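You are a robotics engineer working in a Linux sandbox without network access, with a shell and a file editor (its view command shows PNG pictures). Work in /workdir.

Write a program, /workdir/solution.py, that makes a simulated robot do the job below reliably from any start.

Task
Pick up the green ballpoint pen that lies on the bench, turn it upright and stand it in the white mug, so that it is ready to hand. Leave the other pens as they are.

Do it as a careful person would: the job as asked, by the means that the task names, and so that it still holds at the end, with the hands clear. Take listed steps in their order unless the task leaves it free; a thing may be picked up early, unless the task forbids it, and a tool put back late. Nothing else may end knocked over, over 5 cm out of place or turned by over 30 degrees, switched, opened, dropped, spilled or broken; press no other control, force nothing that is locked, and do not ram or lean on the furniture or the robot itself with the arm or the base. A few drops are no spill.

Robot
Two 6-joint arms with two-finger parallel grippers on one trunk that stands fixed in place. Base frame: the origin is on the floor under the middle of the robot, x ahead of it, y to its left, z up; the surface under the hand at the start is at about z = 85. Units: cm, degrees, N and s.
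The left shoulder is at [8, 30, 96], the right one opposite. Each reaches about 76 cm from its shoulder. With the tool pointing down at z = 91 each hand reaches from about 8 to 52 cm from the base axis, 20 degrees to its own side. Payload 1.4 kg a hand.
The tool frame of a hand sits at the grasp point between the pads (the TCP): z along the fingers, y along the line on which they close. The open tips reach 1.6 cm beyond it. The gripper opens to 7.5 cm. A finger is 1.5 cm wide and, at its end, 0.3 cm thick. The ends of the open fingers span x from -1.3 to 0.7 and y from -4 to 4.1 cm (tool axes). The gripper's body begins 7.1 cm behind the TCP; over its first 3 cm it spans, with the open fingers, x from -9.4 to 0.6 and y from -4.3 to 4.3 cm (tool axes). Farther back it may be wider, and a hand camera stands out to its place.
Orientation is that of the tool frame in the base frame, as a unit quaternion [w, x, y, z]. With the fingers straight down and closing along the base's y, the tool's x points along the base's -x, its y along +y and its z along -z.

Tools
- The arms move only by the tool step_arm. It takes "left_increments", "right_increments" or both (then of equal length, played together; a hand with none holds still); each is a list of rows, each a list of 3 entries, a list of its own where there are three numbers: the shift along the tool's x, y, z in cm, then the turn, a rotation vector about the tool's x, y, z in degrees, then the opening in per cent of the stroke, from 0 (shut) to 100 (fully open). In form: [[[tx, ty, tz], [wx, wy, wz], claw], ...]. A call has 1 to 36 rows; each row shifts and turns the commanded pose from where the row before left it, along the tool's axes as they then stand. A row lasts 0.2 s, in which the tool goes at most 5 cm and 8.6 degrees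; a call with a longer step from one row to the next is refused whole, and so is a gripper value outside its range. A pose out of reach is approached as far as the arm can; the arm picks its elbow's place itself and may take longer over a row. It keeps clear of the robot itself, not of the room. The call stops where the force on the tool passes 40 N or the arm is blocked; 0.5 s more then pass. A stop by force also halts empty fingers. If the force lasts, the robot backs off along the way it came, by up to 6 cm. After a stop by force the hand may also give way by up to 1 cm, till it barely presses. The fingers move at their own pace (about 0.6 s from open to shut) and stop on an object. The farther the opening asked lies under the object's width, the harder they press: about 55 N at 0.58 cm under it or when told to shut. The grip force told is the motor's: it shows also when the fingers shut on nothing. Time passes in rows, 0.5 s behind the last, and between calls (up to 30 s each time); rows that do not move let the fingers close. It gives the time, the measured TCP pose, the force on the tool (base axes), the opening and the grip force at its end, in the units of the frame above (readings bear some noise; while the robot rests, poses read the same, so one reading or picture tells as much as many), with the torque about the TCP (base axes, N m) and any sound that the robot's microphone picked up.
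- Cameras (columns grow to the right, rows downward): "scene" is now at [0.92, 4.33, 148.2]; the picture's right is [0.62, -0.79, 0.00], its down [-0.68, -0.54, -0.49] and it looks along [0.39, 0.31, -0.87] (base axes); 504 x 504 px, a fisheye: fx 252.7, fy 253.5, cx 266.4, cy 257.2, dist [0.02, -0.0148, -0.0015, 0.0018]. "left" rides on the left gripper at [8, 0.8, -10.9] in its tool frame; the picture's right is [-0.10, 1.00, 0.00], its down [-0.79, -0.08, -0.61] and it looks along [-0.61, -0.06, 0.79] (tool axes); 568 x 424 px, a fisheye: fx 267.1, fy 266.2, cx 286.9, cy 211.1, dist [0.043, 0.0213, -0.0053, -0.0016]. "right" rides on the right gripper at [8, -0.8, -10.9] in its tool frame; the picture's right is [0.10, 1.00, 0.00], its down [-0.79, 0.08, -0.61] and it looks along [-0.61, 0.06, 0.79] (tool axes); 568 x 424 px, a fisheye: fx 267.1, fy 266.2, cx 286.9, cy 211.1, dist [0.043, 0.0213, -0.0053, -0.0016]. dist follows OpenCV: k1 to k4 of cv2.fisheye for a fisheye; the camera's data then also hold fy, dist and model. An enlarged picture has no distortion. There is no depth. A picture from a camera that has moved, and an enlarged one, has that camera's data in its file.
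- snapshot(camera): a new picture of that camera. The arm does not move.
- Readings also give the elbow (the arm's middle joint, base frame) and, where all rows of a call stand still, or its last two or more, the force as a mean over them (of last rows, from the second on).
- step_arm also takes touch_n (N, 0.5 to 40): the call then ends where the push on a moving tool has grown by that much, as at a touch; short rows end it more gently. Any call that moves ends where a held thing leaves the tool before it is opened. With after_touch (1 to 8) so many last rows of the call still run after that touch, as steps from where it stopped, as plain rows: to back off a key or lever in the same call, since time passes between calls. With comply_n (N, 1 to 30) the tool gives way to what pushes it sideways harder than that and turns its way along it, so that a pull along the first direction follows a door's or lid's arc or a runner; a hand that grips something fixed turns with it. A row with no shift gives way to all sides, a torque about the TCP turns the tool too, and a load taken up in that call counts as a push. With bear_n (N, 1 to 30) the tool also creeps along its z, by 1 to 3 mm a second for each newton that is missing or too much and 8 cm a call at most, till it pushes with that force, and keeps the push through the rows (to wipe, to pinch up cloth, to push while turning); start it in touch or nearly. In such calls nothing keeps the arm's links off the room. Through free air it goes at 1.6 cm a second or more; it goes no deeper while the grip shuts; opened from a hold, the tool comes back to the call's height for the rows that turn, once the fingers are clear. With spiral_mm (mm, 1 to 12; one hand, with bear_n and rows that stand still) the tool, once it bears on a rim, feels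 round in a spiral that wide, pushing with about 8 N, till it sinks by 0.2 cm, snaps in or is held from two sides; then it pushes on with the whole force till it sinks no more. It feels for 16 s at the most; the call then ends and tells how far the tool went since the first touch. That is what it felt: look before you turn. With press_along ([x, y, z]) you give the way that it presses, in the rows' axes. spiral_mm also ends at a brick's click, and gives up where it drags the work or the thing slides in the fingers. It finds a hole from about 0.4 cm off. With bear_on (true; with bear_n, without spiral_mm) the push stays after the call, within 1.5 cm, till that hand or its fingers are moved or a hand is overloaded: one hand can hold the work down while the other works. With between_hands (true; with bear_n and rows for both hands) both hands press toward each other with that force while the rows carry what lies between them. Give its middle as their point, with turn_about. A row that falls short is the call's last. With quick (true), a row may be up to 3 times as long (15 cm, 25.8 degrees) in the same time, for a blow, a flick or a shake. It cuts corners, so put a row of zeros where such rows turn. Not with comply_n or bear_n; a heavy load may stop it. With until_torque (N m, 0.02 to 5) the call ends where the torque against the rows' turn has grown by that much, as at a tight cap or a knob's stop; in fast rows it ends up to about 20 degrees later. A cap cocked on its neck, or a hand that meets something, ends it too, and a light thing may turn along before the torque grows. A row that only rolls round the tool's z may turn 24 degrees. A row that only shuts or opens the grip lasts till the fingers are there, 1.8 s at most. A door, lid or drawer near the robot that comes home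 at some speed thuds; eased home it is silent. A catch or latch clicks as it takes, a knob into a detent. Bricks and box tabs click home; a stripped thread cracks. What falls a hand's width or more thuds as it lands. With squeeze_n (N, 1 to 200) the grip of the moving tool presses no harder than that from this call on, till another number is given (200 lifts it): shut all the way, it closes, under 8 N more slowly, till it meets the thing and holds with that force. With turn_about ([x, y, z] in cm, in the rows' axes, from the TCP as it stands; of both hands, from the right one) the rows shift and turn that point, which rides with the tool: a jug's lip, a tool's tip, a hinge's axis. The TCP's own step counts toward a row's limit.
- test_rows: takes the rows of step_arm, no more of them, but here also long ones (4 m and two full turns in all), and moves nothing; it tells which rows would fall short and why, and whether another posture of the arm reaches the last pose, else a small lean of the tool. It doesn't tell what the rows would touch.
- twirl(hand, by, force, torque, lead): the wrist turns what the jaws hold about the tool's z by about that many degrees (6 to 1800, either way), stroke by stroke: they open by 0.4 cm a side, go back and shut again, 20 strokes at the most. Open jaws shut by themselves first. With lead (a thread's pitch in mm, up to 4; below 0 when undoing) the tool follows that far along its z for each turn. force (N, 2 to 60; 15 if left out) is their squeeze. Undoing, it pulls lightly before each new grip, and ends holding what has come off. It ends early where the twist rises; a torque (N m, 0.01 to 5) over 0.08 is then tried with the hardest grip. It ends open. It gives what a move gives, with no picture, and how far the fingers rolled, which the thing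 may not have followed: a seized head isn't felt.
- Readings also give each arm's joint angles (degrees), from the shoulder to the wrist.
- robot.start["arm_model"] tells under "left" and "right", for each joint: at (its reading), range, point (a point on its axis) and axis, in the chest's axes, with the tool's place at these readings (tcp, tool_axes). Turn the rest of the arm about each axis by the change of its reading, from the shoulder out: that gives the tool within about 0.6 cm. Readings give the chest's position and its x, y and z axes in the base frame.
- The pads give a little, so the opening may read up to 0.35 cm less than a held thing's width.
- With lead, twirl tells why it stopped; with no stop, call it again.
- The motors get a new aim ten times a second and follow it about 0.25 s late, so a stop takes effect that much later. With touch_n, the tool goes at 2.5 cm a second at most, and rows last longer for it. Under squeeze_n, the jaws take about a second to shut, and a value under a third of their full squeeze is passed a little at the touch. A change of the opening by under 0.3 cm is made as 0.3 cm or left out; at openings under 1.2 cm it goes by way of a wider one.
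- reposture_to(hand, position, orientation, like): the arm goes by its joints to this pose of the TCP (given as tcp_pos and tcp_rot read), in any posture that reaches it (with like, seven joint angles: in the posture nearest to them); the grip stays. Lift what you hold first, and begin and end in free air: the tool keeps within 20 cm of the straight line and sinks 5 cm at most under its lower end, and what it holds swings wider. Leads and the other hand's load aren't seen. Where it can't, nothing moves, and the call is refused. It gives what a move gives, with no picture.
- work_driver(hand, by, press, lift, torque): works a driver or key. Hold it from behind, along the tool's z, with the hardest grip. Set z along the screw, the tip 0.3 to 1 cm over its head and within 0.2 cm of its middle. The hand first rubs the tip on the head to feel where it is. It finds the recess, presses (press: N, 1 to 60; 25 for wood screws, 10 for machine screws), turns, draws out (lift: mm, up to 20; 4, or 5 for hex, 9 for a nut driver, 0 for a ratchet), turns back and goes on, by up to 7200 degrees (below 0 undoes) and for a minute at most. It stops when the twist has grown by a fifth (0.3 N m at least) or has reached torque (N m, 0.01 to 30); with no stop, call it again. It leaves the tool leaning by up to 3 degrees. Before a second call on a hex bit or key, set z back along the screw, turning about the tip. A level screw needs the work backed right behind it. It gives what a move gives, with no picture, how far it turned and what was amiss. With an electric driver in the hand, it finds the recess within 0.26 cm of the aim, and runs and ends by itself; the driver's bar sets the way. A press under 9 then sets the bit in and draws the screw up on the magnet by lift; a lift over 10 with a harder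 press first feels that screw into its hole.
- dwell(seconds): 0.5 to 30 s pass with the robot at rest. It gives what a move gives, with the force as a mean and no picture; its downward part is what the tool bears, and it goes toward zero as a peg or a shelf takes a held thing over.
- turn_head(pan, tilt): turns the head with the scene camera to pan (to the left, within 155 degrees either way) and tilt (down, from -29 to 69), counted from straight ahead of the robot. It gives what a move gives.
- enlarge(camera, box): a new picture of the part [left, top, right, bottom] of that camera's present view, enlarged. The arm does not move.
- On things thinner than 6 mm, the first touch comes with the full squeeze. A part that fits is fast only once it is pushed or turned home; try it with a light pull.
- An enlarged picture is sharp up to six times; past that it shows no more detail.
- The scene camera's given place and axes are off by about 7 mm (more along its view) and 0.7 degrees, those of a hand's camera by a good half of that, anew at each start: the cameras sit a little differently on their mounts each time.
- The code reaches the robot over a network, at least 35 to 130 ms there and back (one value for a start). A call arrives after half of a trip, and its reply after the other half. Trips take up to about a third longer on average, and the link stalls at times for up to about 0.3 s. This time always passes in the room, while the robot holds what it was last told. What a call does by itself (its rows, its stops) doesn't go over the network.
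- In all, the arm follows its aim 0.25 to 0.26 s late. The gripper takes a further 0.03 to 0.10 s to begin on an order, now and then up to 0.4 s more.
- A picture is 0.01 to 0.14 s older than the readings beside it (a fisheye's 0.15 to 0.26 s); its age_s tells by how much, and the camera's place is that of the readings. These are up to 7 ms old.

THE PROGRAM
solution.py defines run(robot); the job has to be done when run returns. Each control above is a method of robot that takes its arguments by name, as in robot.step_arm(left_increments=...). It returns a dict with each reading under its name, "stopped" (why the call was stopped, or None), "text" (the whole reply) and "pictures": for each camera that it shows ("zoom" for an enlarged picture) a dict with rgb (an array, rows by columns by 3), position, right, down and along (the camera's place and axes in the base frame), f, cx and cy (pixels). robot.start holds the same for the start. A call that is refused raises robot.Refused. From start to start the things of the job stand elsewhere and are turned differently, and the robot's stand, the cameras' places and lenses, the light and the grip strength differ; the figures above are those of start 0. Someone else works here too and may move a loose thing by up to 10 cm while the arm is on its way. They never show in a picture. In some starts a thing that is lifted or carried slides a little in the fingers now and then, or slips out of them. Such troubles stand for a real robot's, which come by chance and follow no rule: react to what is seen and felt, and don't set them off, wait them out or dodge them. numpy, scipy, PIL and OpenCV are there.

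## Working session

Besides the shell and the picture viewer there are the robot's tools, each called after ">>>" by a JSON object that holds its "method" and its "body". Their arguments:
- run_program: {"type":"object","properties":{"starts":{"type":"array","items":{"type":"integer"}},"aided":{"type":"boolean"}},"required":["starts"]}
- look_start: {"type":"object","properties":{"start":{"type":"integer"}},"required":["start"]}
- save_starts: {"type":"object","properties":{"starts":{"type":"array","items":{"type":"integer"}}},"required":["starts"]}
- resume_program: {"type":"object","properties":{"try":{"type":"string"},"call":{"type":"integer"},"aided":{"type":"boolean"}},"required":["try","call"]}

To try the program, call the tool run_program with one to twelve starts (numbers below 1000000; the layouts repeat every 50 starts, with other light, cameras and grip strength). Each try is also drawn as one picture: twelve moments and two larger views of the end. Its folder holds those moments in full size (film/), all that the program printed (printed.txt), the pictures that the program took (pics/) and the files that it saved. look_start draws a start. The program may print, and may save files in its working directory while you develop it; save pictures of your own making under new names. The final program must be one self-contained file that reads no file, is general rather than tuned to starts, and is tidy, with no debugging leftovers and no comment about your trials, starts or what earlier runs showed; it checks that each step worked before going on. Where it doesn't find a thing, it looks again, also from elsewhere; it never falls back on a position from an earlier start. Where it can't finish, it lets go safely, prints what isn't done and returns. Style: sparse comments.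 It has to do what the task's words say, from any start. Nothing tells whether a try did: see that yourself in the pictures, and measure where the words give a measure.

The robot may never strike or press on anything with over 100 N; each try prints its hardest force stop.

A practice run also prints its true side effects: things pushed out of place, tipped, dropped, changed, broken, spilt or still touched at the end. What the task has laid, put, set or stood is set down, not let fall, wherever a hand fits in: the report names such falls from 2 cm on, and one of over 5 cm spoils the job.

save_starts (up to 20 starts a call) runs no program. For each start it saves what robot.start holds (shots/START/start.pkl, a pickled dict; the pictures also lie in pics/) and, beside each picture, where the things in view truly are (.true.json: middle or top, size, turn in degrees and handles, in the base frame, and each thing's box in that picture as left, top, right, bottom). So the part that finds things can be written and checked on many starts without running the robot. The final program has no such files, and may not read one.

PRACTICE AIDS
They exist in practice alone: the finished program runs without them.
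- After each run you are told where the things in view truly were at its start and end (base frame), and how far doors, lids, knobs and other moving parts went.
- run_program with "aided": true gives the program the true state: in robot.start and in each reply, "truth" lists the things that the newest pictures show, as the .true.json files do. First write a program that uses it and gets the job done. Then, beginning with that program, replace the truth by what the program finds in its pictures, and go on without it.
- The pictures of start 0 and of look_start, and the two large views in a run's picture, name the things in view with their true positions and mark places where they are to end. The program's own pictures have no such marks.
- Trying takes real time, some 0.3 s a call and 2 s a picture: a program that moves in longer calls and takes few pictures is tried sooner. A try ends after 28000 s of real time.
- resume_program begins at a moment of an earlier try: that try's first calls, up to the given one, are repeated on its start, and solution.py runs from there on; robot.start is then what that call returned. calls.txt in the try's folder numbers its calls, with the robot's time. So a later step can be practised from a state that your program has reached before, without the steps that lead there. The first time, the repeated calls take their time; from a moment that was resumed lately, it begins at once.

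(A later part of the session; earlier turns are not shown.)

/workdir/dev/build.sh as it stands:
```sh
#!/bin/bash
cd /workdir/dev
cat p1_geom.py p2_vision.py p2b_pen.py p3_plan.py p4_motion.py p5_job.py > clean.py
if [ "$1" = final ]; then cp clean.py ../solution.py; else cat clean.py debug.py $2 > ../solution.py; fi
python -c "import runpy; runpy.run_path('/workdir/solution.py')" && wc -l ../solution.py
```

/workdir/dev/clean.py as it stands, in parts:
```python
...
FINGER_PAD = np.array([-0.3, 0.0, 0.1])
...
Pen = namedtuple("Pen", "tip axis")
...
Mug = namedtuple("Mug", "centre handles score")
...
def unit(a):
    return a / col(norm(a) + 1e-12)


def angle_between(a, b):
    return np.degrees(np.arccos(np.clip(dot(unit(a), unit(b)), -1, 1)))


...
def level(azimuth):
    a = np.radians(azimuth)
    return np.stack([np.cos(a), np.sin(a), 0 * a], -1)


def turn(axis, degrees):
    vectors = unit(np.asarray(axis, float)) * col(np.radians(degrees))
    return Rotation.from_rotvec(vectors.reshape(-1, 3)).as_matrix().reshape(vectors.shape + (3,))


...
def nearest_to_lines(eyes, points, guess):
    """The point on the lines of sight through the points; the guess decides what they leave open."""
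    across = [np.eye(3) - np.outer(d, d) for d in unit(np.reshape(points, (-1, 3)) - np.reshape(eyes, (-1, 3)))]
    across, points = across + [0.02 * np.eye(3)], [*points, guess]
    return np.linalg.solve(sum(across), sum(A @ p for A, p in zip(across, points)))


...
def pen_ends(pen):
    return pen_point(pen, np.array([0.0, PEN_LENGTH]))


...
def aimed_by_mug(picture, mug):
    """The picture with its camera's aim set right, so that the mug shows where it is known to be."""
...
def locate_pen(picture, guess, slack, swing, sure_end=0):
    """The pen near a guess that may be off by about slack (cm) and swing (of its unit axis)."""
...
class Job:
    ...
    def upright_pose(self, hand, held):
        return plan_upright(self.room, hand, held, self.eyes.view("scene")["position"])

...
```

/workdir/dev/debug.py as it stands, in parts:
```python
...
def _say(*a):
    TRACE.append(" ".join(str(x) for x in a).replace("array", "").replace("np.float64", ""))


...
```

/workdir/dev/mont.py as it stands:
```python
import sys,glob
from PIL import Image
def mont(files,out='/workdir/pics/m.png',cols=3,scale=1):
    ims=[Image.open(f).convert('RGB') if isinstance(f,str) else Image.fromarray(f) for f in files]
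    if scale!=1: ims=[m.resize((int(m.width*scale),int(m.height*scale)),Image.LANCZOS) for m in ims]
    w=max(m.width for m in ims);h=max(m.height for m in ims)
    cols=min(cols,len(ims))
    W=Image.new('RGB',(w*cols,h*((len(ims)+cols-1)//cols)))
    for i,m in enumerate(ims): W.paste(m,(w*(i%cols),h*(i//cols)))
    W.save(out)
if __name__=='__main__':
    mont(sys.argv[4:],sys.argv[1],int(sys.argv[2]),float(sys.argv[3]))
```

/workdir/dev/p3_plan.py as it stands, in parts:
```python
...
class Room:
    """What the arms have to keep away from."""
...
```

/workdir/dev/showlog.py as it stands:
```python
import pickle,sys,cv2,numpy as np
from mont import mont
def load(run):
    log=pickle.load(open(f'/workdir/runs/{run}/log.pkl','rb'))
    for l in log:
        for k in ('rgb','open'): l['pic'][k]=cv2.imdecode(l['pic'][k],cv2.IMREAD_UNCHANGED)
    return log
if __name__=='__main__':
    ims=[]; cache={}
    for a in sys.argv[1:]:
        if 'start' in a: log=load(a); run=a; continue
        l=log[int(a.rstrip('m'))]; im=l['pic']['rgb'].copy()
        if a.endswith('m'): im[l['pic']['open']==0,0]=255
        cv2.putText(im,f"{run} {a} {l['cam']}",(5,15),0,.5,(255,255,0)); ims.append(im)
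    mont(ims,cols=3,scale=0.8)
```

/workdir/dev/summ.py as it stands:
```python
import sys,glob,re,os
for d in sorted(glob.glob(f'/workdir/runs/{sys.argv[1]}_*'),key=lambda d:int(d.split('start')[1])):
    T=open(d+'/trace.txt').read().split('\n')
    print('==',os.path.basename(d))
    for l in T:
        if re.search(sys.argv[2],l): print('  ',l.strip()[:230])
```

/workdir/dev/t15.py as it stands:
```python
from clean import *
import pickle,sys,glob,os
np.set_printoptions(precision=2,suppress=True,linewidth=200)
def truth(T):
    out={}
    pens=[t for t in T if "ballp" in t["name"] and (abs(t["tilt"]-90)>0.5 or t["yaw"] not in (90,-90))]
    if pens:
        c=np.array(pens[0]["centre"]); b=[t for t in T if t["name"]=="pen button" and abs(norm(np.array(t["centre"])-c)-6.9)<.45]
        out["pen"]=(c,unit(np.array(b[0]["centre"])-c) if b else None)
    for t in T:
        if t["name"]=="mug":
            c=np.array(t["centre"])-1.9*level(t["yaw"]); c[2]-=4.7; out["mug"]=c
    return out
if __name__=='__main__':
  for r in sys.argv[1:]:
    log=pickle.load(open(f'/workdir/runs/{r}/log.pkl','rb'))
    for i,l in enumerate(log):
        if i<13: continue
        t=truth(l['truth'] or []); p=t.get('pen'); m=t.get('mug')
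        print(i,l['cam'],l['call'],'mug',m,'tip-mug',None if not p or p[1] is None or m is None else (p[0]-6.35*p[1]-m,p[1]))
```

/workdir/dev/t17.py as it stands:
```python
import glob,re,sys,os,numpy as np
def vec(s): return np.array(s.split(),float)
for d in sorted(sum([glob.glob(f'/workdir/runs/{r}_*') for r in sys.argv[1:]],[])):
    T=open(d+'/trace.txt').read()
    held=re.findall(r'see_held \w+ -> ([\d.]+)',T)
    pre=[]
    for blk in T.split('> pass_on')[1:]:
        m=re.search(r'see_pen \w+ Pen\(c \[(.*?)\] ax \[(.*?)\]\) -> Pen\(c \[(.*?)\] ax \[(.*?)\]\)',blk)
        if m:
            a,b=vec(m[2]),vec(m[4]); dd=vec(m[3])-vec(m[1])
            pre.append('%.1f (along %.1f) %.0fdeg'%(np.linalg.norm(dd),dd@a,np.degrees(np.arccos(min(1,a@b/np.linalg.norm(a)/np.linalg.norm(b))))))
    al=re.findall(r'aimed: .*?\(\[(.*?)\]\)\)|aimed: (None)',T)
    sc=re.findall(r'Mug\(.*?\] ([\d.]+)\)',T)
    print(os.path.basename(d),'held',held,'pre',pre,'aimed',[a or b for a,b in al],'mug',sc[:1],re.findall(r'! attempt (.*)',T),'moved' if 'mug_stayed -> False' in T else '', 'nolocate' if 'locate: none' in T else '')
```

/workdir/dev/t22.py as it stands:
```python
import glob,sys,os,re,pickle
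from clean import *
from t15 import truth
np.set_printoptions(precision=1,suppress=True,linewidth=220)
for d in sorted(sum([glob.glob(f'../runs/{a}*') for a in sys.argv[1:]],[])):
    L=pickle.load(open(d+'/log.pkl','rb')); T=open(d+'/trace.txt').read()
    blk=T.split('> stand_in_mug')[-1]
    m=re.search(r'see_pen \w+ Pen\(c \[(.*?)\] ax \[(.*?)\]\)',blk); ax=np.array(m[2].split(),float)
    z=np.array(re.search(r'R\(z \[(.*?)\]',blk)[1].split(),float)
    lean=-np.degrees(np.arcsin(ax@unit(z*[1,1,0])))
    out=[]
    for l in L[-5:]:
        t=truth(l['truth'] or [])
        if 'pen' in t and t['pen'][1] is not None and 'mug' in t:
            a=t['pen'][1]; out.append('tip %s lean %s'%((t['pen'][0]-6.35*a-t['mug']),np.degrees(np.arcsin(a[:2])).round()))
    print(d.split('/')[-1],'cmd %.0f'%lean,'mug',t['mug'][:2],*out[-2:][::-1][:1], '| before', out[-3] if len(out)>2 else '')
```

```bash
cd /workdir/dev && python t17.py 018; cut -c1-230 ../runs/018_start64/trace.txt | grep -v 'travel\|aimed'
```

```text
018_start137 held ['0.5', '0.29'] pre ['1.7 (along 0.2) 5deg'] aimed ['0.85', '0.83'] mug ['0.93'] []  
018_start57 held ['0.08', '0.25'] pre ['3.1 (along 1.4) 4deg'] aimed ['0.74', '0.74'] mug ['0.85'] []  
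018_start58 held ['0.13', '0.22'] pre ['2.2 (along -1.8) 1deg'] aimed ['0.77', '0.73'] mug ['0.89'] []  
018_start59 held ['0.16', '0.15'] pre ['2.7 (along 0.1) 3deg'] aimed ['0.8', '0.81'] mug ['0.92'] []  
018_start60 held ['0.22', '0.22'] pre ['1.9 (along -0.2) 3deg'] aimed ['0.82', '0.8'] mug ['0.90'] []  
018_start61 held ['1.22', '0.09'] pre ['1.5 (along -1.3) 4deg'] aimed ['0.84', '0.83'] mug ['0.93'] []  
018_start62 held ['0.11', '0.18'] pre ['1.0 (along 0.8) 6deg'] aimed ['0.77', '0.77'] mug ['0.90'] []  
018_start63 held ['0.39', '0.26'] pre ['2.2 (along 0.2) 3deg'] aimed ['0.84', '0.81'] mug ['0.92'] []  
018_start64 held ['0.05', '0.14'] pre ['2.9 (along -0.0) 3deg'] aimed ['0.89', '0.83'] mug ['0.95'] []  
018_start65 held ['0.05', '0.12'] pre ['2.4 (along -0.2) 2deg'] aimed ['0.82', '0.83'] mug ['0.90'] []  
018_start66 held ['0.5', '0.22'] pre ['2.7 (along -1.7) 7deg'] aimed ['0.89', '0.9'] mug ['0.95'] []  
018_start85 held ['1.0', '0.19'] pre ['2.7 (along -0.4) 10deg'] aimed ['0.92', '0.93'] mug ['0.93'] []  
> attempt call 0 t 0.0
  > park left call 0 t 0.0
  > park right call 1 t 4.1
  find_mug_near scene [47.1  9.  85. ] -> Mug([47.25  9.11] [-15.] 0.95) | true ([47.57  9.72 85.  ], -16.0) pic 1
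  find_pen scene -> Pen(c [60.13 -5.57 85.59] ax [1.   0.02 0.  ]) | true ([60.6 -5.1 85.8], None) pic 3
  > pick_up Pen(c [60.13 -5.57 85.59] ax [1.   0.02 0.  ]) call 11 t 11.5
    choose_pick Pen(c [60.13 -5.57 85.59] ax [1.   0.02 0.  ]) -> (right, 4.2, R(z [ 0.56  0.01 -0.83] y [-0.02  1.    0.  ])) | true  pic 4
      move right [56.06 -5.74 93.71] err [ 0.05 -0.08 -0.07] w 3.42 F [-2.6, -3.3, -1.1]  call 13
    see_pen right Pen(c [60.13 -5.57 85.59] ax [1.   0.02 0.  ]) -> Pen(c [61.08 -4.79 86.16] ax [ 1.   -0.03  0.04]) | true ([60.6 -5.1 85.8], [1.   0.01 0.  ]) pic 5
      find_mug_near scene [47.25  9.11 85.  ] -> Mug([47.25  9.11] [-24. -18. -15.] 0.97) | true ([47.57  9.72 85.  ], -16.0) pic 6
    mug_stayed -> True | true  pic 6
    move right [58.32 -4.66 89.26] err [-0.04  0.04  0.07] w 3.42 F [-13.3, -8.4, -2.3]  call 17
    see_pen right Pen(c [61.08 -4.79 86.16] ax [ 1.   -0.03  0.04]) -> Pen(c [61.14 -4.73 86.13] ax [ 1.   -0.04  0.05]) | true ([60.6 -5.1 85.8], [1.   0.01 0.  ]) pic 7
    move right [58.56 -4.54 89.  ] err [0.14 0.09 0.06] w 3.42 F [-8.4, -4.6, -0.8]  call 19
    touch_down right [58.58 -4.49 87.08]  w 3.38 F [6.3, 4.3, 4.6]  call 20
    see_pen right Pen(c [61.14 -4.73 86.13] ax [ 1.   -0.04  0.05]) -> Pen(c [61.1  -4.85 86.1 ] ax [ 1.   -0.03  0.05]) | true ([60.6 -5.1 85.8], None) pic 8
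    grip right [58.68 -4.22 87.09]  w 0.87 F [4.9, 3.5, 1.8] Pen(c [-1.45  0.    2.2 ] ax [-0.85  0.    0.53]) call 22
    move right [56.49 -4.37 91.32] err [-0.19 -0.15  0.23] w 0.87 F [-3.1, -2.8, -1.7]  call 25
    find_mug_near scene [47.73  9.56 85.  ] -> Mug([47.73  9.56] [-18. -15.] 0.97) | true ([47.57  9.72 85.  ], -16.0) pic 9
  mug_stayed -> True | true  pic 9
  > pass_on right (11.3, (60, 66, 72)) call 26 t 28.0
      move right [52.15 -6.05 97.46] err [0.06 0.12 0.15] w 0.87 F [2.7, 2.1, -1.0]  call 28
      move left [ 52.88   4.85 103.9 ] err [ 0.1  -0.03 -0.  ] w 4.51 F [-2.2, 0.8, -0.2]  call 30
    see_pen left Pen(c [53.99 -4.21 97.87] ax [0.59 0.59 0.56]) -> Pen(c [ 53.05  -5.58 100.22] ax [0.55 0.62 0.56]) | true ([53.7 -4.6 97.3], [0.57 0.65 0.5 ]) pic 10
    move left [ 51.92   2.82 105.76] err [0.01 0.04 0.06] w 4.51 F [3.5, -0.3, 0.4]  call 34
    move left [ 53.86   0.11 104.33] err [ 0.16 -0.    0.04] w 4.51 F [-8.8, 2.9, -2.4]  call 36
    see_pen left Pen(c [ 53.05  -5.58 100.22] ax [0.55 0.62 0.56]) -> Pen(c [ 53.07  -5.71 100.55] ax [0.54 0.64 0.55]) | true ([53.7 -4.6 97.3], [0.57 0.64 0.51]) pic 11
    move left [ 55.45  -2.53 103.4 ] err [0.01 0.05 0.22] w 4.51 F [-6.6, 1.8, -1.5]  call 38
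    see_pen left Pen(c [ 53.07  -5.71 100.55] ax [0.54 0.64 0.55]) -> Pen(c [ 52.79  -5.64 100.08] ax [0.54 0.64 0.54]) | true ([53.7 -4.6 97.3], [0.57 0.64 0.51]) pic 12
    move left [ 55.22  -2.56 102.17] err [ 0.05 -0.06 -0.51] w 4.51 F [3.5, -0.6, 1.0]  call 42
    see_pen left Pen(c [ 52.79  -5.64 100.08] ax [0.54 0.64 0.54]) -> Pen(c [ 52.63  -5.56 100.2 ] ax [0.54 0.65 0.54]) | true ([53.7 -4.6 97.3], [0.57 0.64 0.51]) pic 13
    move left [ 54.84  -2.4  103.05] err [-0.14  0.    0.25] w 4.51 F [2.7, -0.6, 0.2]  call 46
    see_pen left Pen(c [ 52.63  -5.56 100.2 ] ax [0.54 0.65 0.54]) -> Pen(c [ 52.69  -5.62 100.28] ax [0.52 0.66 0.55]) | true ([53.7 -4.7 97.3], [0.56 0.65 0.51]) pic 14
    grip left [ 54.94  -2.29 102.9 ]  w 1.31 F [2.7, 0.0, -0.7] Pen(c [ 4.21 -0.    2.31] ax [-0.9  -0.   -0.43]) call 48
      move right [49.51 -8.87 99.12] err [-0.11 -0.11 -0.07] w 3.37 F [4.4, 2.0, 0.7]  call 52
    release right [49.51 -8.87 99.12]  w 3.37 F [4.4, 2.0, 0.7]  call 52
    > park right call 52 t 55.1
        move right [ 44.09 -31.04 115.2 ] err [ 0.09 -0.04  0.2 ] w 3.37 F [0.3, 1.0, -0.6]  call 54
    find_mug_near scene [47.73  9.56 85.  ] -> Mug([47.73  9.56] [-81. -78. -75. -72.] 0.77) | true ([47.57  9.72 85.  ], -16.0) pic 15
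  mug_stayed -> True | true  pic 15
    see_pen left Pen(c [ 52.67  -5.61 100.26] ax [0.52 0.66 0.54]) -> Pen(c [ 52.65  -5.69 100.37] ax [0.51 0.65 0.56]) | true ([53.7 -4.7 97.4], [0.57 0.64 0.51]) pic 16
  see_held left -> 0.05 | true  pic 16
  > stand_in_mug left R(z [ 0.75 -0.33 -0.57] y [0.41 0.91 0.  ]) call 56 t 58.9
      move left [ 49.19   8.79 111.15] err [-0.13 -0.06 -0.1 ] w 1.31 F [4.5, -1.4, 0.7]  call 58
      find_mug_near scene [47.73  9.56 85.  ] -> Mug([47.73  9.52] [-21. -15.] 0.85) | true ([47.57  9.72 85.  ], -16.0) pic 17
    mug_stayed -> True | true  pic 17
      see_pen left Pen(c [ 48.71   8.99 106.38] ax [ 0.15 -0.06  0.99]) -> Pen(c [ 48.81   8.8  106.33] ax [ 0.14 -0.08  0.99]) | true ([ 48.9  10.5 103.7], [ 0.26 -0.12  0.96]) pic 18
    see_held left -> 0.14 | true  pic 18
    see_tip left [47.9   9.32 99.36] -> [47.53 11.4  97.59] | true ([ 48.9  10.5 103.7], [ 0.26 -0.12  0.96]) pic 20
    move left [ 49.63   6.71 110.58] err [ 0.06 -0.12  0.02] w 1.31 F [-1.3, 1.2, -0.4]  call 64
    see_tip left [48.09  9.41 97.01] -> [48.15  9.67 97.13] | true ([ 49.4   8.6 103.3], [ 0.25 -0.13  0.96]) pic 22
    move left [ 49.61   6.46 108.97] err [ 0.1  -0.1  -0.47] w 1.31 F [4.2, -3.0, 1.9]  call 69
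      find_mug_near scene [47.73  9.56 85.  ] -> Mug([47.69  9.56] [69. 72. 75. 78.] 0.88) | true ([47.57  9.72 85.  ], -16.0) pic 23
    mug_stayed -> True | true  pic 23
    move left [ 49.54   6.53 102.17] err [ 0.03 -0.03  0.63] w 1.31 F [-3.7, 2.2, -2.2]  call 73
    touch_down left [49.78  6.41 99.23]  w 1.31 F [0.0, -1.3, 4.7]  call 75
      find_mug_near scene [47.73  9.56 85.  ] -> Mug([47.54  9.26] [0. 3. 6. 9.] 0.84) | true ([47.77  9.62 85.1 ], -16.0) pic 24
    mug_stayed -> True | true  pic 24
      move left [ 49.8    6.55 106.41] err [0.06 0.1  0.42] w 3.42 F [-0.6, 0.1, -1.0]  call 80
    release left [ 49.8    6.55 106.41]  w 3.42 F [-0.6, 0.1, -1.0]  call 80
> attempt call 80 t 86.2
  > park left call 80 t 86.2
      move left [ 44.02  31.1  115.19] err [0.02 0.1  0.19] w 3.42 F [0.8, -0.7, -1.9]  call 82
  > park right call 82 t 90.0
  find_mug_near scene [47.7  9.6 85. ] -> Mug([47.89  9.45] [-24.] 0.82) | true ([47.77  9.62 85.  ], -16.0) pic 26
  pen_stands_in_mug scene -> True | true  pic 27
```

```bash
cd /workdir/runs && grep -l 'mug_stayed -> False' */trace.txt; grep -H '^! attempt' */trace.txt | cut -c1-150; ls 013_start15 011_start9; head -c 600 013_start15/calls.txt
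```

```text
011_start0/trace.txt
016_start44/trace.txt
010_start4/trace.txt:! attempt the green pen is nowhere to be seen
010_start4/trace.txt:! attempt the green pen is nowhere to be seen
010_start4/trace.txt:! attempt the green pen is nowhere to be seen
010_start4/trace.txt:! attempt the green pen is nowhere to be seen
010_start4/trace.txt:! attempt the green pen is nowhere to be seen
010_start4/trace.txt:! attempt the green pen is nowhere to be seen
010_start4/trace.txt:! attempt the green pen is nowhere to be seen
010_start4/trace.txt:! attempt the green pen is nowhere to be seen
010_start4/trace.txt:! attempt the green pen is nowhere to be seen
011_start7/trace.txt:! attempt the pen has slid in the fingers
011_start8/trace.txt:! attempt the offered pen can't be made out
011_start8/trace.txt:! attempt the offered pen can't be made out
011_start8/trace.txt:! attempt the offered pen can't be made out
011_start8/trace.txt:! attempt the offered pen can't be made out
011_start8/trace.txt:! attempt the offered pen can't be made out
011_start8/trace.txt:! attempt the offered pen can't be made out
011_start8/trace.txt:! attempt the offered pen can't be made out
011_start8/trace.txt:! attempt the offered pen can't be made out
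011_start8/trace.txt:! attempt the offered pen can't be made out
011_start8/trace.txt:! attempt the offered pen can't be made out
012_start10/trace.txt:! attempt the mug has gone from its place
016_start43/trace.txt:! attempt the pen slipped out of the fingers
016_start44/trace.txt:! attempt the pen slipped out of the fingers
016_start45/trace.txt:! attempt the pen slipped out of the fingers
016_start46/trace.txt:! attempt the pen slipped out of the fingers
016_start47/trace.txt:! attempt the pen slipped out of the fingers
016_start48/trace.txt:! attempt the pen slipped out of the fingers
011_start9:
calls.txt
film
film.png
log.pkl
pics
printed.txt
solution.py
trace.txt

013_start15:
calls.txt
film
film.png
log.pkl
pics
printed.txt
solution.py
trace.txt
1 4.0 s step_arm
2 8.0 s step_arm
3 9.3 s turn_head
4 9.4 s snapshot
5 9.5 s enlarge
6 10.1 s enlarge
7 11.2 s turn_head
8 11.4 s snapshot
9 11.5 s enlarge
10 11.6 s enlarge
11 11.8 s enlarge
12 15.7 s step_arm
13 16.4 s step_arm
14 16.5 s snapshot
15 16.6 s enlarge
16 16.9 s enlarge
17 19.1 s step_arm
18 19.9 s step_arm
19 20.7 s step_arm
20 20.8 s enlarge
21 21.7 s step_arm
22 22.5 s step_arm
23 23.3 s step_arm
24 25.9 s step_arm
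25 26.0 s enlarge
26 27.3 s step_arm
27 29.1 s step_arm
28 30.5 s step_arm
29 31.3 s step_arm
30 31.4 s enlarge
31 35.6 s step_arm
32 36.4 s step_arm
33 39.6 s step
```

```bash
cd /workdir/dev && cat > exp5.py <<'E'


# put wrong beliefs into the program, to try the recovery
FAULT = {}
_find_pen, _travel = Job.find_pen, Job.travel


def _rng(self):
    if not FAULT:
        s = self.arms.robot.start
        FAULT["rng"] = np.random.default_rng(int(abs(s["left_tcp_pos"][0] * 1000 + s["right_ft_force"][0] * 77 + s["pictures"]["scene"]["f"] * 100)))
    return FAULT["rng"]


def _find_pen2(self, camera):
    pen, rng = _find_pen(self, camera), _rng(self)
    if pen is not None and "pen" not in FAULT:
        FAULT["pen"] = rng.uniform(2, 8) * level(rng.choice([-90, 90, 0]) + rng.uniform(-30, 30))
        self.room = self.room or Room(FAULT["mug"], pen)
        _say("      FAULT pen", FAULT["pen"])
        pen = pen._replace(tip=pen.tip + FAULT["pen"] * [0.4, 1, 1])
    return pen


_find_mug = Job.find_mug


def _find_mug2(self, *a, **k):
    _rng(self)
    m = _find_mug(self, *a, **k)
    FAULT["mug"] = m or FAULT.get("mug")
    return m


def _travel2(self, hand, p, R):
    rng = _rng(self)
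    if hand in self.held and FAULT.get(hand, 0) < 1:
        FAULT[hand] = 1
        FAULT["todo"] = hand, rng.uniform(-1.5, 1.5), rng.uniform(-18, 18)
    return _travel(self, hand, p, R)


def _slide(self, hand, along, degrees):
    held, T = self.held[hand], turn([0, 1, 0], degrees)
    self.held[hand] = Pen(FINGER_PAD + T @ (held.tip + along * held.axis - FINGER_PAD), T @ held.axis)
    _say("      FAULT slide", hand, along, degrees)


_plan_handover, _stand = plan_handover, Job.stand_in_mug
_pass_on = Job.pass_on


def _pass_on2(self, giver, grasp):
    rng = _rng(self)
    if "giver" not in FAULT:
        FAULT["giver"] = 1
        _slide(self, giver, rng.uniform(-1.5, 1.5), rng.uniform(-20, 20))
    return _pass_on(self, giver, grasp)


def _stand2(self, hand, R):
    rng = _rng(self)
    if "taker" not in FAULT:
        FAULT["taker"] = 1
        _slide(self, hand, rng.uniform(-1.5, 1.5), rng.uniform(-20, 20))
        R = self.upright_pose(hand, self.held[hand])
    return _stand(self, hand, R)


Job.find_pen, Job.find_mug, Job.pass_on, Job.stand_in_mug = _find_pen2, _find_mug2, _pass_on2, _stand2
E
./build.sh dbg exp5.py
```

```text
1405 ../solution.py
```

>>> {"method": "run_program", "body": {"starts": [67,68,69,70,71,72], "aided": true}}

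```text
start 67: the program ran to its end; ended at 113 s after 94 calls; force stops 0; side effects: none; picture: runs/019_start67/film.png
truly, at the start (base frame, cm): blank ballpoint pen middle [60.6, -5.1, 85.8], turned 85.0 degrees; mug middle [50.1, 8.0, 89.7], turned 112.0 degrees; blank ballpoint pen middle [61.3, -19.9, 85.7], turned -90.0 degrees; pen case lid middle [71.8, 26.0, 86.9], turned to -0.0 degrees (shut 0.0, open 100.0); pen case middle [72.0, 26.0, 85.8], turned -90.0 degrees; index card middle [73.0, 45.0, 85.1], turned -86.0 degrees; blank ballpoint pen middle [74.9, 12.6, 86.2], turned -90.0 degrees; top drawer unit drawer middle [67.0, 37.0, 58.8], slid to 0.0 (shut 0.0, open 45.5); blank ballpoint pen middle [74.9, 9.6, 86.2], turned -90.0 degrees; blank ballpoint pen middle [74.9, 6.4, 86.2], turned 90.0 degrees; pen tray middle [75.5, 5.0, 85.5], turned -90.0 degrees; pen case lid middle [83.8, 26.5, 86.9], turned to -0.0 degrees (shut 0.0, open 100.0); pen case middle [84.0, 26.5, 85.8], turned -90.0 degrees
truly, at the end (base frame, cm): blank ballpoint pen middle [53.4, 5.6, 91.9], turned 108.0 degrees; mug middle [50.1, 8.0, 89.7], turned 112.0 degrees; pen button middle [54.6, 5.9, 98.7], slid to -0.0 (shut 0.0, open 0.5); blank ballpoint pen middle [61.3, -19.9, 85.7], turned -90.0 degrees; pen case lid middle [71.8, 26.0, 86.9], turned to -0.0 degrees (shut 0.0, open 100.0); pen case middle [72.0, 26.0, 85.8], turned -90.0 degrees; index card middle [73.0, 45.0, 85.1], turned -86.0 degrees
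truly, parts that move: pen case lid turns from 0 (shut) to 100 (open) degrees: -0 at the start, -0 to -0 on the way, -0 at the end; top drawer unit drawer slides from 0 (shut) to 455 (open) mm: 0 at the start, 0 to 0 on the way, 0 at the end; pen case lid turns from 0 (shut) to 100 (open) degrees: -0 at the start, -0 to -0 on the way, -0 at the end; pen case lid turns from 0 (shut) to 100 (open) degrees: -0 at the start, -0 to -0 on the way, -0 at the end; pen button slides from 0 (shut) to 5 (open) mm: -0 at the start, -0 to -0 on the way, -0 at the end; emergency stop slides from 0 (shut) to 8 (open) mm: 0 at the start, 0 to 0 on the way, 0 at the end; start button slides from 0 (shut) to 5 (open) mm: -0 at the start, -0 to -0 on the way, -0 at the end
Starting afresh: the pen has slid in the fingers.
The green pen stands in the white mug.

start 68: the program ran to its end; ended at 92 s after 84 calls; force stops 0; side effects: none; picture: runs/019_start68/film.png
truly, at the start (base frame, cm): blank ballpoint pen middle [60.6, -10.1, 85.8], turned 85.0 degrees; mug middle [48.5, -1.7, 89.7], turned -23.0 degrees; blank ballpoint pen middle [61.3, -24.9, 85.7], turned -90.0 degrees; pen case lid middle [71.8, 21.0, 86.9], turned to -0.0 degrees (shut 0.0, open 100.0); pen case middle [72.0, 21.0, 85.8], turned -90.0 degrees; index card middle [73.0, 40.0, 85.1], turned -86.0 degrees; top drawer unit drawer middle [67.0, 32.0, 58.8], slid to 0.0 (shut 0.0, open 45.5); blank ballpoint pen middle [74.9, 7.6, 86.2], turned -90.0 degrees; blank ballpoint pen middle [74.9, -7.4, 86.2], turned -90.0 degrees; blank ballpoint pen middle [74.9, 4.6, 86.2], turned -90.0 degrees; ink pad middle [76.0, 58.0, 85.8], turned -90.0 degrees; pen case lid middle [83.8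, 21.5, 86.9], turned to -0.0 degrees (shut 0.0, open 100.0)
truly, at the end (base frame, cm): blank ballpoint pen middle [46.4, -1.3, 91.1], turned 166.0 degrees; mug middle [48.6, -1.7, 89.7], turned -23.0 degrees; blank ballpoint pen middle [61.3, -24.9, 85.7], turned -90.0 degrees; pen button middle [43.0, 1.0, 96.6], slid to -0.0 (shut 0.0, open 0.5); pen case lid middle [71.8, 21.0, 86.9], turned to -0.0 degrees (shut 0.0, open 100.0); pen case middle [72.0, 21.0, 85.8], turned -90.0 degrees; index card middle [73.0, 40.0, 85.1], turned -86.0 degrees
truly, parts that move: pen case lid turns from 0 (shut) to 100 (open) degrees: -0 at the start, -0 to -0 on the way, -0 at the end; top drawer unit drawer slides from 0 (shut) to 455 (open) mm: 0 at the start, 0 to 0 on the way, 0 at the end; pen case lid turns from 0 (shut) to 100 (open) degrees: -0 at the start, -0 to -0 on the way, -0 at the end; pen case lid turns from 0 (shut) to 100 (open) degrees: -0 at the start, -0 to -0 on the way, -0 at the end; pen button slides from 0 (shut) to 5 (open) mm: -0 at the start, -0 to -0 on the way, -0 at the end; emergency stop slides from 0 (shut) to 8 (open) mm: 0 at the start, 0 to 0 on the way, 0 at the end; start button slides from 0 (shut) to 5 (open) mm: -0 at the start, -0 to -0 on the way, -0 at the end; reset button slides from 0 (shut) to 5 (open) mm: -0 at the start, -0 to -0 on the way, -0 at the end
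The green pen stands in the white mug.

start 69: the program ran to its end; ended at 97 s after 88 calls; force stops 0; side effects: none; picture: runs/019_start69/film.png
truly, at the start (base frame, cm): blank ballpoint pen middle [65.6, -15.1, 85.8], turned 85.0 degrees; mug middle [62.6, 16.3, 89.7], turned 87.0 degrees; blank ballpoint pen middle [66.3, -29.9, 85.7], turned -90.0 degrees; index card middle [78.0, 35.0, 85.1], turned -86.0 degrees; pen case lid middle [76.8, 16.0, 86.9], turned to -0.0 degrees (shut 0.0, open 100.0); pen case middle [77.0, 16.0, 85.8], turned -90.0 degrees; top drawer unit drawer middle [72.0, 27.0, 58.8], slid to 0.0 (shut 0.0, open 45.5); blank ballpoint pen middle [79.9, -12.4, 86.2], turned -90.0 degrees
truly, at the end (base frame, cm): blank ballpoint pen middle [64.3, 12.8, 91.9], turned 51.0 degrees; mug middle [62.6, 16.3, 89.7], turned 87.0 degrees; pen button middle [65.3, 11.6, 98.5], slid to -0.0 (shut 0.0, open 0.5); blank ballpoint pen middle [66.3, -29.9, 85.7], turned -90.0 degrees
truly, parts that move: pen case lid turns from 0 (shut) to 100 (open) degrees: -0 at the start, -0 to -0 on the way, -0 at the end; top drawer unit drawer slides from 0 (shut) to 455 (open) mm: 0 at the start, 0 to 0 on the way, 0 at the end; pen button slides from 0 (shut) to 5 (open) mm: -0 at the start, -0 to -0 on the way, -0 at the end; pen case lid turns from 0 (shut) to 100 (open) degrees: -0 at the start, -0 to -0 on the way, -0 at the end; emergency stop slides from 0 (shut) to 8 (open) mm: 0 at the start, 0 to 0 on the way, 0 at the end; start button slides from 0 (shut) to 5 (open) mm: -0 at the start, -0 to -0 on the way, -0 at the end; pen case lid turns from 0 (shut) to 100 (open) degrees: -0 at the start, -0 to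 -0 on the way, -0 at the end; program dial turns from -50 (shut) to 50 (open) degrees: 0 at the start, 0 to 0 on the way, 0 at the end
The green pen stands in the white mug.

start 70: the program ran to its end; ended at 106 s after 104 calls; force stops 0; side effects: none; picture: runs/019_start70/film.png
truly, at the start (base frame, cm): blank ballpoint pen middle [60.6, -10.1, 85.8], turned 85.0 degrees; mug middle [50.3, 14.9, 89.7], turned 15.0 degrees; blank ballpoint pen middle [61.3, -24.9, 85.7], turned -90.0 degrees; pen case lid middle [71.8, 21.0, 86.9], turned to -0.0 degrees (shut 0.0, open 100.0); pen case middle [72.0, 21.0, 85.8], turned -90.0 degrees; index card middle [73.0, 40.0, 85.1], turned -86.0 degrees; top drawer unit drawer middle [67.0, 32.0, 58.8], slid to 0.0 (shut 0.0, open 45.5); blank ballpoint pen middle [74.9, -7.4, 86.2], turned -90.0 degrees; blank ballpoint pen middle [74.9, 7.6, 86.2], turned -90.0 degrees; blank ballpoint pen middle [74.9, 4.6, 86.2], turned -90.0 degrees; ink pad middle [76.0, 58.0, 85.8], turned -90.0 degrees
truly, at the end (base frame, cm): blank ballpoint pen middle [47.6, 14.9, 91.5], turned 146.0 degrees; mug middle [50.3, 14.9, 89.7], turned 15.0 degrees; pen button middle [44.5, 16.3, 97.5], slid to -0.0 (shut 0.0, open 0.5); blank ballpoint pen middle [61.3, -24.9, 85.7], turned -90.0 degrees; pen case lid middle [71.8, 21.0, 86.9], turned to -0.0 degrees (shut 0.0, open 100.0); pen case middle [72.0, 21.0, 85.8], turned -90.0 degrees; index card middle [73.0, 40.0, 85.1], turned -86.0 degrees
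truly, parts that move: pen case lid turns from 0 (shut) to 100 (open) degrees: -0 at the start, -0 to -0 on the way, -0 at the end; top drawer unit drawer slides from 0 (shut) to 455 (open) mm: 0 at the start, 0 to 0 on the way, 0 at the end; pen button slides from 0 (shut) to 5 (open) mm: -0 at the start, -0 to -0 on the way, -0 at the end; emergency stop slides from 0 (shut) to 8 (open) mm: 0 at the start, 0 to 0 on the way, 0 at the end; start button slides from 0 (shut) to 5 (open) mm: -0 at the start, -0 to -0 on the way, -0 at the end; reset button slides from 0 (shut) to 5 (open) mm: -0 at the start, -0 to -0 on the way, -0 at the end; pen case lid turns from 0 (shut) to 100 (open) degrees: -0 at the start, -0 to -0 on the way, -0 at the end; pen case lid turns from 0 (shut) to 100 (open) degrees: -0 at the start, -0 to -0 on the way, -0 at the end
Starting afresh: the pen is not where it lay.
The green pen stands in the white mug.

start 71: the program ran to its end; ended at 107 s after 100 calls; force stops 0; side effects: none; picture: runs/019_start71/film.png
truly, at the start (base frame, cm): blank ballpoint pen middle [60.6, -10.1, 85.8], turned 85.0 degrees; mug middle [52.4, 2.6, 89.7], turned -23.0 degrees; blank ballpoint pen middle [61.3, -24.9, 85.7], turned -90.0 degrees; pen case lid middle [71.8, 21.0, 86.9], turned to -0.0 degrees (shut 0.0, open 100.0); pen case middle [72.0, 21.0, 85.8], turned -90.0 degrees; index card middle [73.0, 40.0, 85.1], turned -86.0 degrees; top drawer unit drawer middle [67.0, 32.0, 58.8], slid to 0.0 (shut 0.0, open 45.5); blank ballpoint pen middle [74.9, -7.4, 86.2], turned -90.0 degrees; blank ballpoint pen middle [74.9, 7.6, 86.2], turned -90.0 degrees; blank ballpoint pen middle [74.9, 4.6, 86.2], turned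 -90.0 degrees; ink pad middle [76.0, 58.0, 85.8], turned -90.0 degrees; pen case lid middle [83.8, 21.5, 86.9], turned to -0.0 degrees (shut 0.0, open 100.0)
truly, at the end (base frame, cm): blank ballpoint pen middle [52.5, 2.0, 91.8], turned 64.0 degrees; mug middle [52.5, 2.6, 89.7], turned -23.0 degrees; blank ballpoint pen middle [61.3, -24.9, 85.7], turned -90.0 degrees; pen button middle [54.5, 1.2, 98.3], slid to -0.0 (shut 0.0, open 0.5); pen case lid middle [71.8, 21.0, 86.9], turned to -0.0 degrees (shut 0.0, open 100.0); pen case middle [72.0, 21.0, 85.8], turned -90.0 degrees; index card middle [73.0, 40.0, 85.1], turned -86.0 degrees
truly, parts that move: pen case lid turns from 0 (shut) to 100 (open) degrees: -0 at the start, -0 to -0 on the way, -0 at the end; top drawer unit drawer slides from 0 (shut) to 455 (open) mm: 0 at the start, 0 to 0 on the way, 0 at the end; pen case lid turns from 0 (shut) to 100 (open) degrees: -0 at the start, -0 to -0 on the way, -0 at the end; pen case lid turns from 0 (shut) to 100 (open) degrees: -0 at the start, -0 to -0 on the way, -0 at the end; pen button slides from 0 (shut) to 5 (open) mm: -0 at the start, -0 to -0 on the way, -0 at the end; emergency stop slides from 0 (shut) to 8 (open) mm: 0 at the start, 0 to 0 on the way, 0 at the end; start button slides from 0 (shut) to 5 (open) mm: -0 at the start, -0 to -0 on the way, -0 at the end; reset button slides from 0 (shut) to 5 (open) mm: -0 at the start, -0 to -0 on the way, -0 at the end
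Starting afresh: the pen is not where it lay.
The green pen stands in the white mug.

start 72: the program ran to its end; ended at 100 s after 97 calls; force stops 0; side effects: none; picture: runs/019_start72/film.png
truly, at the start (base frame, cm): blank ballpoint pen middle [65.6, -10.1, 85.8], turned 85.0 degrees; mug middle [60.2, 15.8, 89.7], turned -103.0 degrees; blank ballpoint pen middle [66.3, -24.9, 85.7], turned -90.0 degrees; pen case lid middle [76.8, 21.0, 86.9], turned to -0.0 degrees (shut 0.0, open 100.0); pen case middle [77.0, 21.0, 85.8], turned -90.0 degrees; index card middle [78.0, 40.0, 85.1], turned -86.0 degrees; top drawer unit drawer middle [72.0, 32.0, 58.8], slid to 0.0 (shut 0.0, open 45.5)
truly, at the end (base frame, cm): blank ballpoint pen middle [62.6, 16.4, 91.8], turned 72.0 degrees; mug middle [60.2, 15.8, 89.7], turned -103.0 degrees; pen button middle [64.4, 15.9, 98.4], slid to -0.0 (shut 0.0, open 0.5); blank ballpoint pen middle [66.3, -24.9, 85.7], turned -90.0 degrees; pen case lid middle [76.8, 21.0, 86.9], turned to -0.0 degrees (shut 0.0, open 100.0)
truly, parts that move: pen case lid turns from 0 (shut) to 100 (open) degrees: -0 at the start, -0 to -0 on the way, -0 at the end; top drawer unit drawer slides from 0 (shut) to 455 (open) mm: 0 at the start, 0 to 0 on the way, 0 at the end; pen button slides from 0 (shut) to 5 (open) mm: -0 at the start, -0 to -0 on the way, -0 at the end; pen case lid turns from 0 (shut) to 100 (open) degrees: -0 at the start, -0 to -0 on the way, -0 at the end; emergency stop slides from 0 (shut) to 8 (open) mm: 0 at the start, 0 to 0 on the way, 0 at the end; pen case lid turns from 0 (shut) to 100 (open) degrees: -0 at the start, -0 to -0 on the way, -0 at the end; start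 button slides from 0 (shut) to 5 (open) mm: -0 at the start, -0 to -0 on the way, -0 at the end; reset button slides from 0 (shut) to 5 (open) mm: -0 at the start, -0 to -0 on the way, -0 at the end
Starting afresh: the pen is not where it lay.
The green pen stands in the white mug.
```

```bash
cd /workdir/dev && python summ.py 019 'FAULT|see_held|^!|> stand|> pass|> lay|grip|see_tip' | cut -c1-190; python t22.py 019 | cut -d'|' -f1
```

```text
== 019_start67
   FAULT pen [5.13 0.58 0.  ]
   grip right [57.28 -4.69 86.84]  w 0.84 F [0.9, 1.8, 2.3] Pen(c [-1.3  0.   3.3] ax [-0.79  0.    0.62]) call 23
   FAULT slide right -0.2937069873213938 19.570440692722862
   > pass_on right (11.3, (60, 66, 72)) call 27 t 30.5
   ! attempt the pen has slid in the fingers
   > pass_on right (11.3, (60, 66, 72)) call 42 t 51.1
   grip left [ 55.27  -9.89 101.04]  w 1.28 F [-2.0, 1.1, 0.9] Pen(c [4.22 0.   2.02] ax [-0.92 -0.   -0.4 ]) call 54
   see_held left -> 0.15 | true  pic 18
   FAULT slide left 0.8404201939888694 18.83156488743473
   > stand_in_mug left R(z [ 0.84 -0.49 -0.23] y [0.5  0.87 0.  ]) call 61 t 77.3
   see_held left -> 2.68 | true  pic 20
   see_held left -> 0.75 | true  pic 22
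   > stand_in_mug left R(z [ 0.75 -0.43 -0.5 ] y [0.5  0.87 0.  ]) call 67 t 82.2
   see_held left -> 0.5 | true  pic 24
   see_tip left [50.03  6.59 99.23] -> [ 47.93   6.78 100.9 ] | true ([ 49.6   6.  107.2], [0.09 0.01 1.  ]) pic 26
   see_tip left [49.75  6.69 96.88] -> [49.58  6.57 97.  ] | true ([ 51.3   5.8 103.3], [0.09 0.01 1.  ]) pic 28
== 019_start68
   FAULT pen [4.73 1.04 0.  ]
   grip right [58.71 -9.95 87.47]  w 0.81 F [-1.7, 0.2, 0.7] Pen(c [-1.12  0.    2.38] ax [-0.84  0.    0.55]) call 26
   FAULT slide right -1.2494224278037214 13.144046360076032
   > pass_on right (11.3, (60, 66, 72)) call 30 t 31.4
   grip left [ 56.67  -9.62 101.37]  w 1.32 F [0.2, 0.1, 0.9] Pen(c [4.26 0.   2.17] ax [-0.91 -0.   -0.41]) call 47
   see_held left -> 0.26 | true  pic 14
   FAULT slide left 0.2898414180562494 9.134098978222873
   > stand_in_mug left R(z [ 0.75 -0.55 -0.36] y [0.59 0.81 0.  ]) call 54 t 59.6
   see_held left -> 1.14 | true  pic 16
   see_tip left [47.1  -1.97 99.39] -> [ 45.92  -2.81 100.48] | true ([ 46.7  -2.2 106.8], [0.03 0.09 1.  ]) pic 18
   see_tip left [46.36 -1.48 96.93] -> [46.31 -1.67 96.96] | true ([ 47.1  -1.1 103.3], [0.03 0.09 1.  ]) pic 20
== 019_start69
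   FAULT pen [ 4.74 -1.42 -0.  ]
   grip right [ 62.06 -14.16  86.89]  w 0.86 F [-4.7, -1.8, 1.7] Pen(c [-2.33  0.    2.81] ax [-0.81  0.    0.59]) call 23
   FAULT slide right 0.3021222449195249 -13.092425616977113
   > pass_on right (11.3, (60, 66, 72)) call 27 t 29.6
   grip left [61.88 -0.98 97.68]  w 1.3 F [-6.8, 2.6, 0.9] Pen(c [4.04 0.   2.16] ax [-0.92 -0.   -0.4 ]) call 42
   see_held left -> 0.39 | true  pic 16
   FAULT slide left 0.5924942398287096 19.40630792350474
   > stand_in_mug left R(z [ 0.88 -0.39 -0.25] y [0.41 0.91 0.  ]) call 51 t 57.6
   see_held left -> 2.85 | true  pic 18
   see_held left -> 0.83 | true  pic 20
   > stand_in_mug left R(z [ 0.84 -0.18 -0.52] y [0.21 0.98 0.  ]) call 57 t 63.5
   see_held left -> 0.23 | true  pic 22
   see_tip left [62.22 15.91 99.43] -> [ 61.58  18.04 100.69] | true ([ 62.7  16.  107.1], [ 0.04 -0.03  1.  ]) pic 24
   see_tip left [62.02 15.82 96.67] -> [62.   15.84 96.77] | true ([ 63.3  13.8 103.1], [ 0.04 -0.04  1.  ]) pic 26
== 019_start70
   FAULT pen [ 0.66 -5.66 -0.  ]
   ! attempt the pen is not where it lay
   grip right [59.31 -9.57 87.04]  w 0.86 F [2.8, 2.3, 3.7] Pen(c [-1.06  0.    2.69] ax [-0.84  0.    0.55]) call 40
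   FAULT slide right 0.09649435138446805 -12.406263332351202
   > pass_on right (11.3, (60, 66, 72)) call 44 t 42.8
   grip left [56.73 -1.53 97.58]  w 0.9 F [-3.4, 1.2, -0.1] Pen(c [4.08 0.   2.02] ax [-0.92 -0.   -0.39]) call 60
   see_held left -> 0.38 | true  pic 21
   FAULT slide left -1.0097749547303432 17.718581429711975
   > stand_in_mug left R(z [ 0.93 -0.3  -0.19] y [0.31 0.95 0.  ]) call 68 t 71.0
   see_held left -> 2.62 | true  pic 23
   see_held left -> 0.72 | true  pic 25
   > stand_in_mug left R(z [ 0.86 -0.28 -0.43] y [0.31 0.95 0.  ]) call 74 t 76.3
   see_held left -> 0.36 | true  pic 27
   see_tip left [49.47 15.31 99.39] -> [ 50.27  15.98 100.41] | true ([ 50.4  14.7 106.8], [-0.03  0.01  1.  ]) pic 29
   see_tip left [49.26 15.5  96.93] -> [49.37 15.57 96.92] | true ([ 49.4  14.3 103.2], [-0.01  0.    1.  ]) pic 31
== 019_start71
   FAULT pen [-1.11  3.49  0.  ]
   ! attempt the pen is not where it lay
   grip right [ 58.31 -10.75  86.63]  w 0.86 F [1.1, 1.0, 2.4] Pen(c [-1.18  0.    2.64] ax [-0.82  0.    0.57]) call 39
   FAULT slide right -1.1260513594288284 18.34945329506155
   > pass_on right (11.3, (60, 66, 72)) call 43 t 44.4
   grip left [ 58.58 -10.44 103.17]  w 1.22 F [-1.5, 0.7, 0.4] Pen(c [4.08 0.   1.48] ax [-0.92 -0.   -0.39]) call 59
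   see_held left -> 0.68 | true  pic 22
   FAULT slide left 0.6287829539859251 -8.142096265379877
   > stand_in_mug left R(z [ 0.68 -0.4  -0.61] y [0.5  0.87 0.  ]) call 65 t 71.1
   see_held left -> 1.17 | true  pic 24
   see_tip left [50.41  3.75 99.34] -> [49.51  4.72 99.97] | true ([ 50.8   3.5 105.8], [ 0.29 -0.12  0.95]) pic 26
   see_tip left [51.56  3.05 96.6 ] -> [51.68  3.15 96.57] | true ([ 52.9   2.  102.4], [ 0.31 -0.13  0.94]) pic 28
== 019_start72
   FAULT pen [6.46 3.58 0.  ]
   ! attempt the pen is not where it lay
   grip right [63.62 -9.76 86.43]  w 0.87 F [6.2, 4.0, 0.9] Pen(c [-1.25  0.    2.69] ax [-0.77  0.    0.64]) call 41
   FAULT slide right 1.0759169654913108 -0.22021540899515912
   > pass_on right (11.3, (60, 66, 72)) call 44 t 44.5
   grip left [ 59.04  -2.63 101.16]  w 1.33 F [-7.6, 3.0, 0.0] Pen(c [4.42 0.   1.94] ax [-0.92  0.   -0.39]) call 60
   see_held left -> 0.27 | true  pic 21
   FAULT slide left 0.9585973606491138 -3.9740962309116696
   > stand_in_mug left R(z [ 0.82 -0.17 -0.55] y [0.21 0.98 0.  ]) call 66 t 69.9
   see_held left -> 1.08 | true  pic 23
   see_tip left [59.21 17.77 98.47] -> [59.02 18.68 98.3 ] | true ([ 61.   17.7 104.6], [ 0.2  -0.07  0.98]) pic 25
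   see_tip left [60.14 17.77 96.86] -> [60.11 18.16 97.08] | true ([ 62.2  17.  103.3], [ 0.19 -0.07  0.98]) pic 27
019_start67 cmd -10 mug [50.8  6.2] tip [ 1.5 -0.9  0.7] lean [10.  2.] 
019_start68 cmd -9 mug [46.9 -1. ] tip [ 2.7 -2.5  1. ] lean [-30.  20.] 
019_start69 cmd -7 mug [62.5 14.4] tip [ 0.9 -0.5  0.7] lean [  8. -10.] 
019_start70 cmd -9 mug [48.5 14.4] tip [ 2.  -0.8  1. ] lean [-27.  12.] 
019_start71 cmd -9 mug [50.8  3.3] tip [-0.1 -0.6  0.8] lean [17. -7.] 
019_start72 cmd -9 mug [60.6 17.7] tip [ 0.3 -0.8  0.7] lean [15. -4.] 
```

```bash
cd /workdir/dev && cat > t24.py <<'E'
import glob,sys,os,re,pickle,time
from clean import *
from showlog import load
from t15 import truth
np.set_printoptions(precision=1,suppress=True,linewidth=220)
E=[]
for d in sorted(sum([glob.glob(f'../runs/{a}*') for a in sys.argv[1:]],[])):
    run=d.split('/')[-1]; L=load(run); out=[]
    for i,l in enumerate(L):
        if 'aimed' in l:
            mug=Mug(l['aimed'],None,0); pic=aimed_by_mug(l['pic'],mug); T=truth(l['truth'] or [])
            if pic is None or 'pen' not in T or T['pen'][1] is None: continue
            g=Pen(*L[i-1]['locate'][0]); S=[locate_pen(p,g,1.5,.1) for p in (L[i-1]['pic'],pic)]
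            if not all(S): out.append('miss'); continue
            eyes=[L[i-1]['pic']['position'],pic['position']]
            tip,top=(nearest_to_lines(eyes,[pen_ends(s)[k] for s in S],pen_ends(g)[k]) for k in (0,1))
            a=unit(top-tip); t=T['pen'][1]
            out.append('belief %s seen %s'%(np.degrees(g.axis-t)[:2],np.degrees(a-t)[:2])); E.append((angle_between(g.axis,t),angle_between(a,t)))
            break
    print(run,*out)
print(np.percentile(E,[50,90,100],axis=0))
E
python t24.py 017 018 019
```

```text
017_start49 belief [-1.7 -3.4] seen [-2.9 -2.4]
017_start50 belief [-5.  3.] seen [-4.4 -3.7]
017_start51 belief [-0.2 -0.4] seen [-5.3 -2.1]
017_start52 belief [-6.7  2.9] seen [-3.2 -1.8]
017_start53 belief [ 6.6 -1.3] seen [ 1.2 -2.2]
017_start54 belief [-5.   3.4] seen [-2.1 -2.7]
017_start55 belief [-2.4  0.9] seen [-2.8 -0.6]
017_start56 belief [-1.7  1.3] seen [-3.7 -2.2]
017_start75 belief [ 1.7 -3.9] seen [ 1.2 -0.9]
017_start83 belief [-0.7 -1.2] seen [-1.2 -1.6]
017_start86 belief [-1.1 -1. ] seen [-0.8 -2.3]
017_start87 belief [-2.1 -1.1] seen [-2.9 -3. ]
018_start137 belief [-0.1 -2.3] seen [-1.7 -1.9]
018_start57 belief [-0.5  4.8] seen [-1.6 -1.2]
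018_start58 belief [ 0.3 -3.3] seen [-2.  -1.7]
018_start59 belief [-4.7  0.7] seen [-2.5 -2.1]
018_start60 belief [-0.3 -0.8] seen [-0.6 -2.5]
018_start61 belief [ 2.4 -3.9] seen [-0.2 -2.4]
018_start62 belief [-2.4 -2. ] seen [-4.  -5.6]
018_start63 belief [ 2.8 -1.8] seen [ 0.2 -1.6]
018_start64 belief [-6.3  3. ] seen [-3.  -1.3]
018_start65 belief [ 0.4 -3.6] seen [-2.3 -3. ]
018_start66 belief [-1.  -2.9] seen [-0.6 -1.8]
018_start85 belief [ 1.  -3.7] seen [-0.  -1.3]
019_start67 belief [-0.2 -3.8] seen [-2.4 -3.3]
019_start68 belief [ 1.6 -7.5] seen [-1.5 -1.2]
019_start69 belief [2.3 0.7] seen [-1.  -2.4]
019_start70 belief [ 8.4 -3.3] seen [ 0.6 -2.6]
019_start71 belief [-6.2  0.6] seen [-4.2 -1.5]
019_start72 belief [-0.3  2. ] seen [-0.  -0.9]
[[3.7 2.6]
 [7.2 4.7]
 [9.1 6.9]]
```

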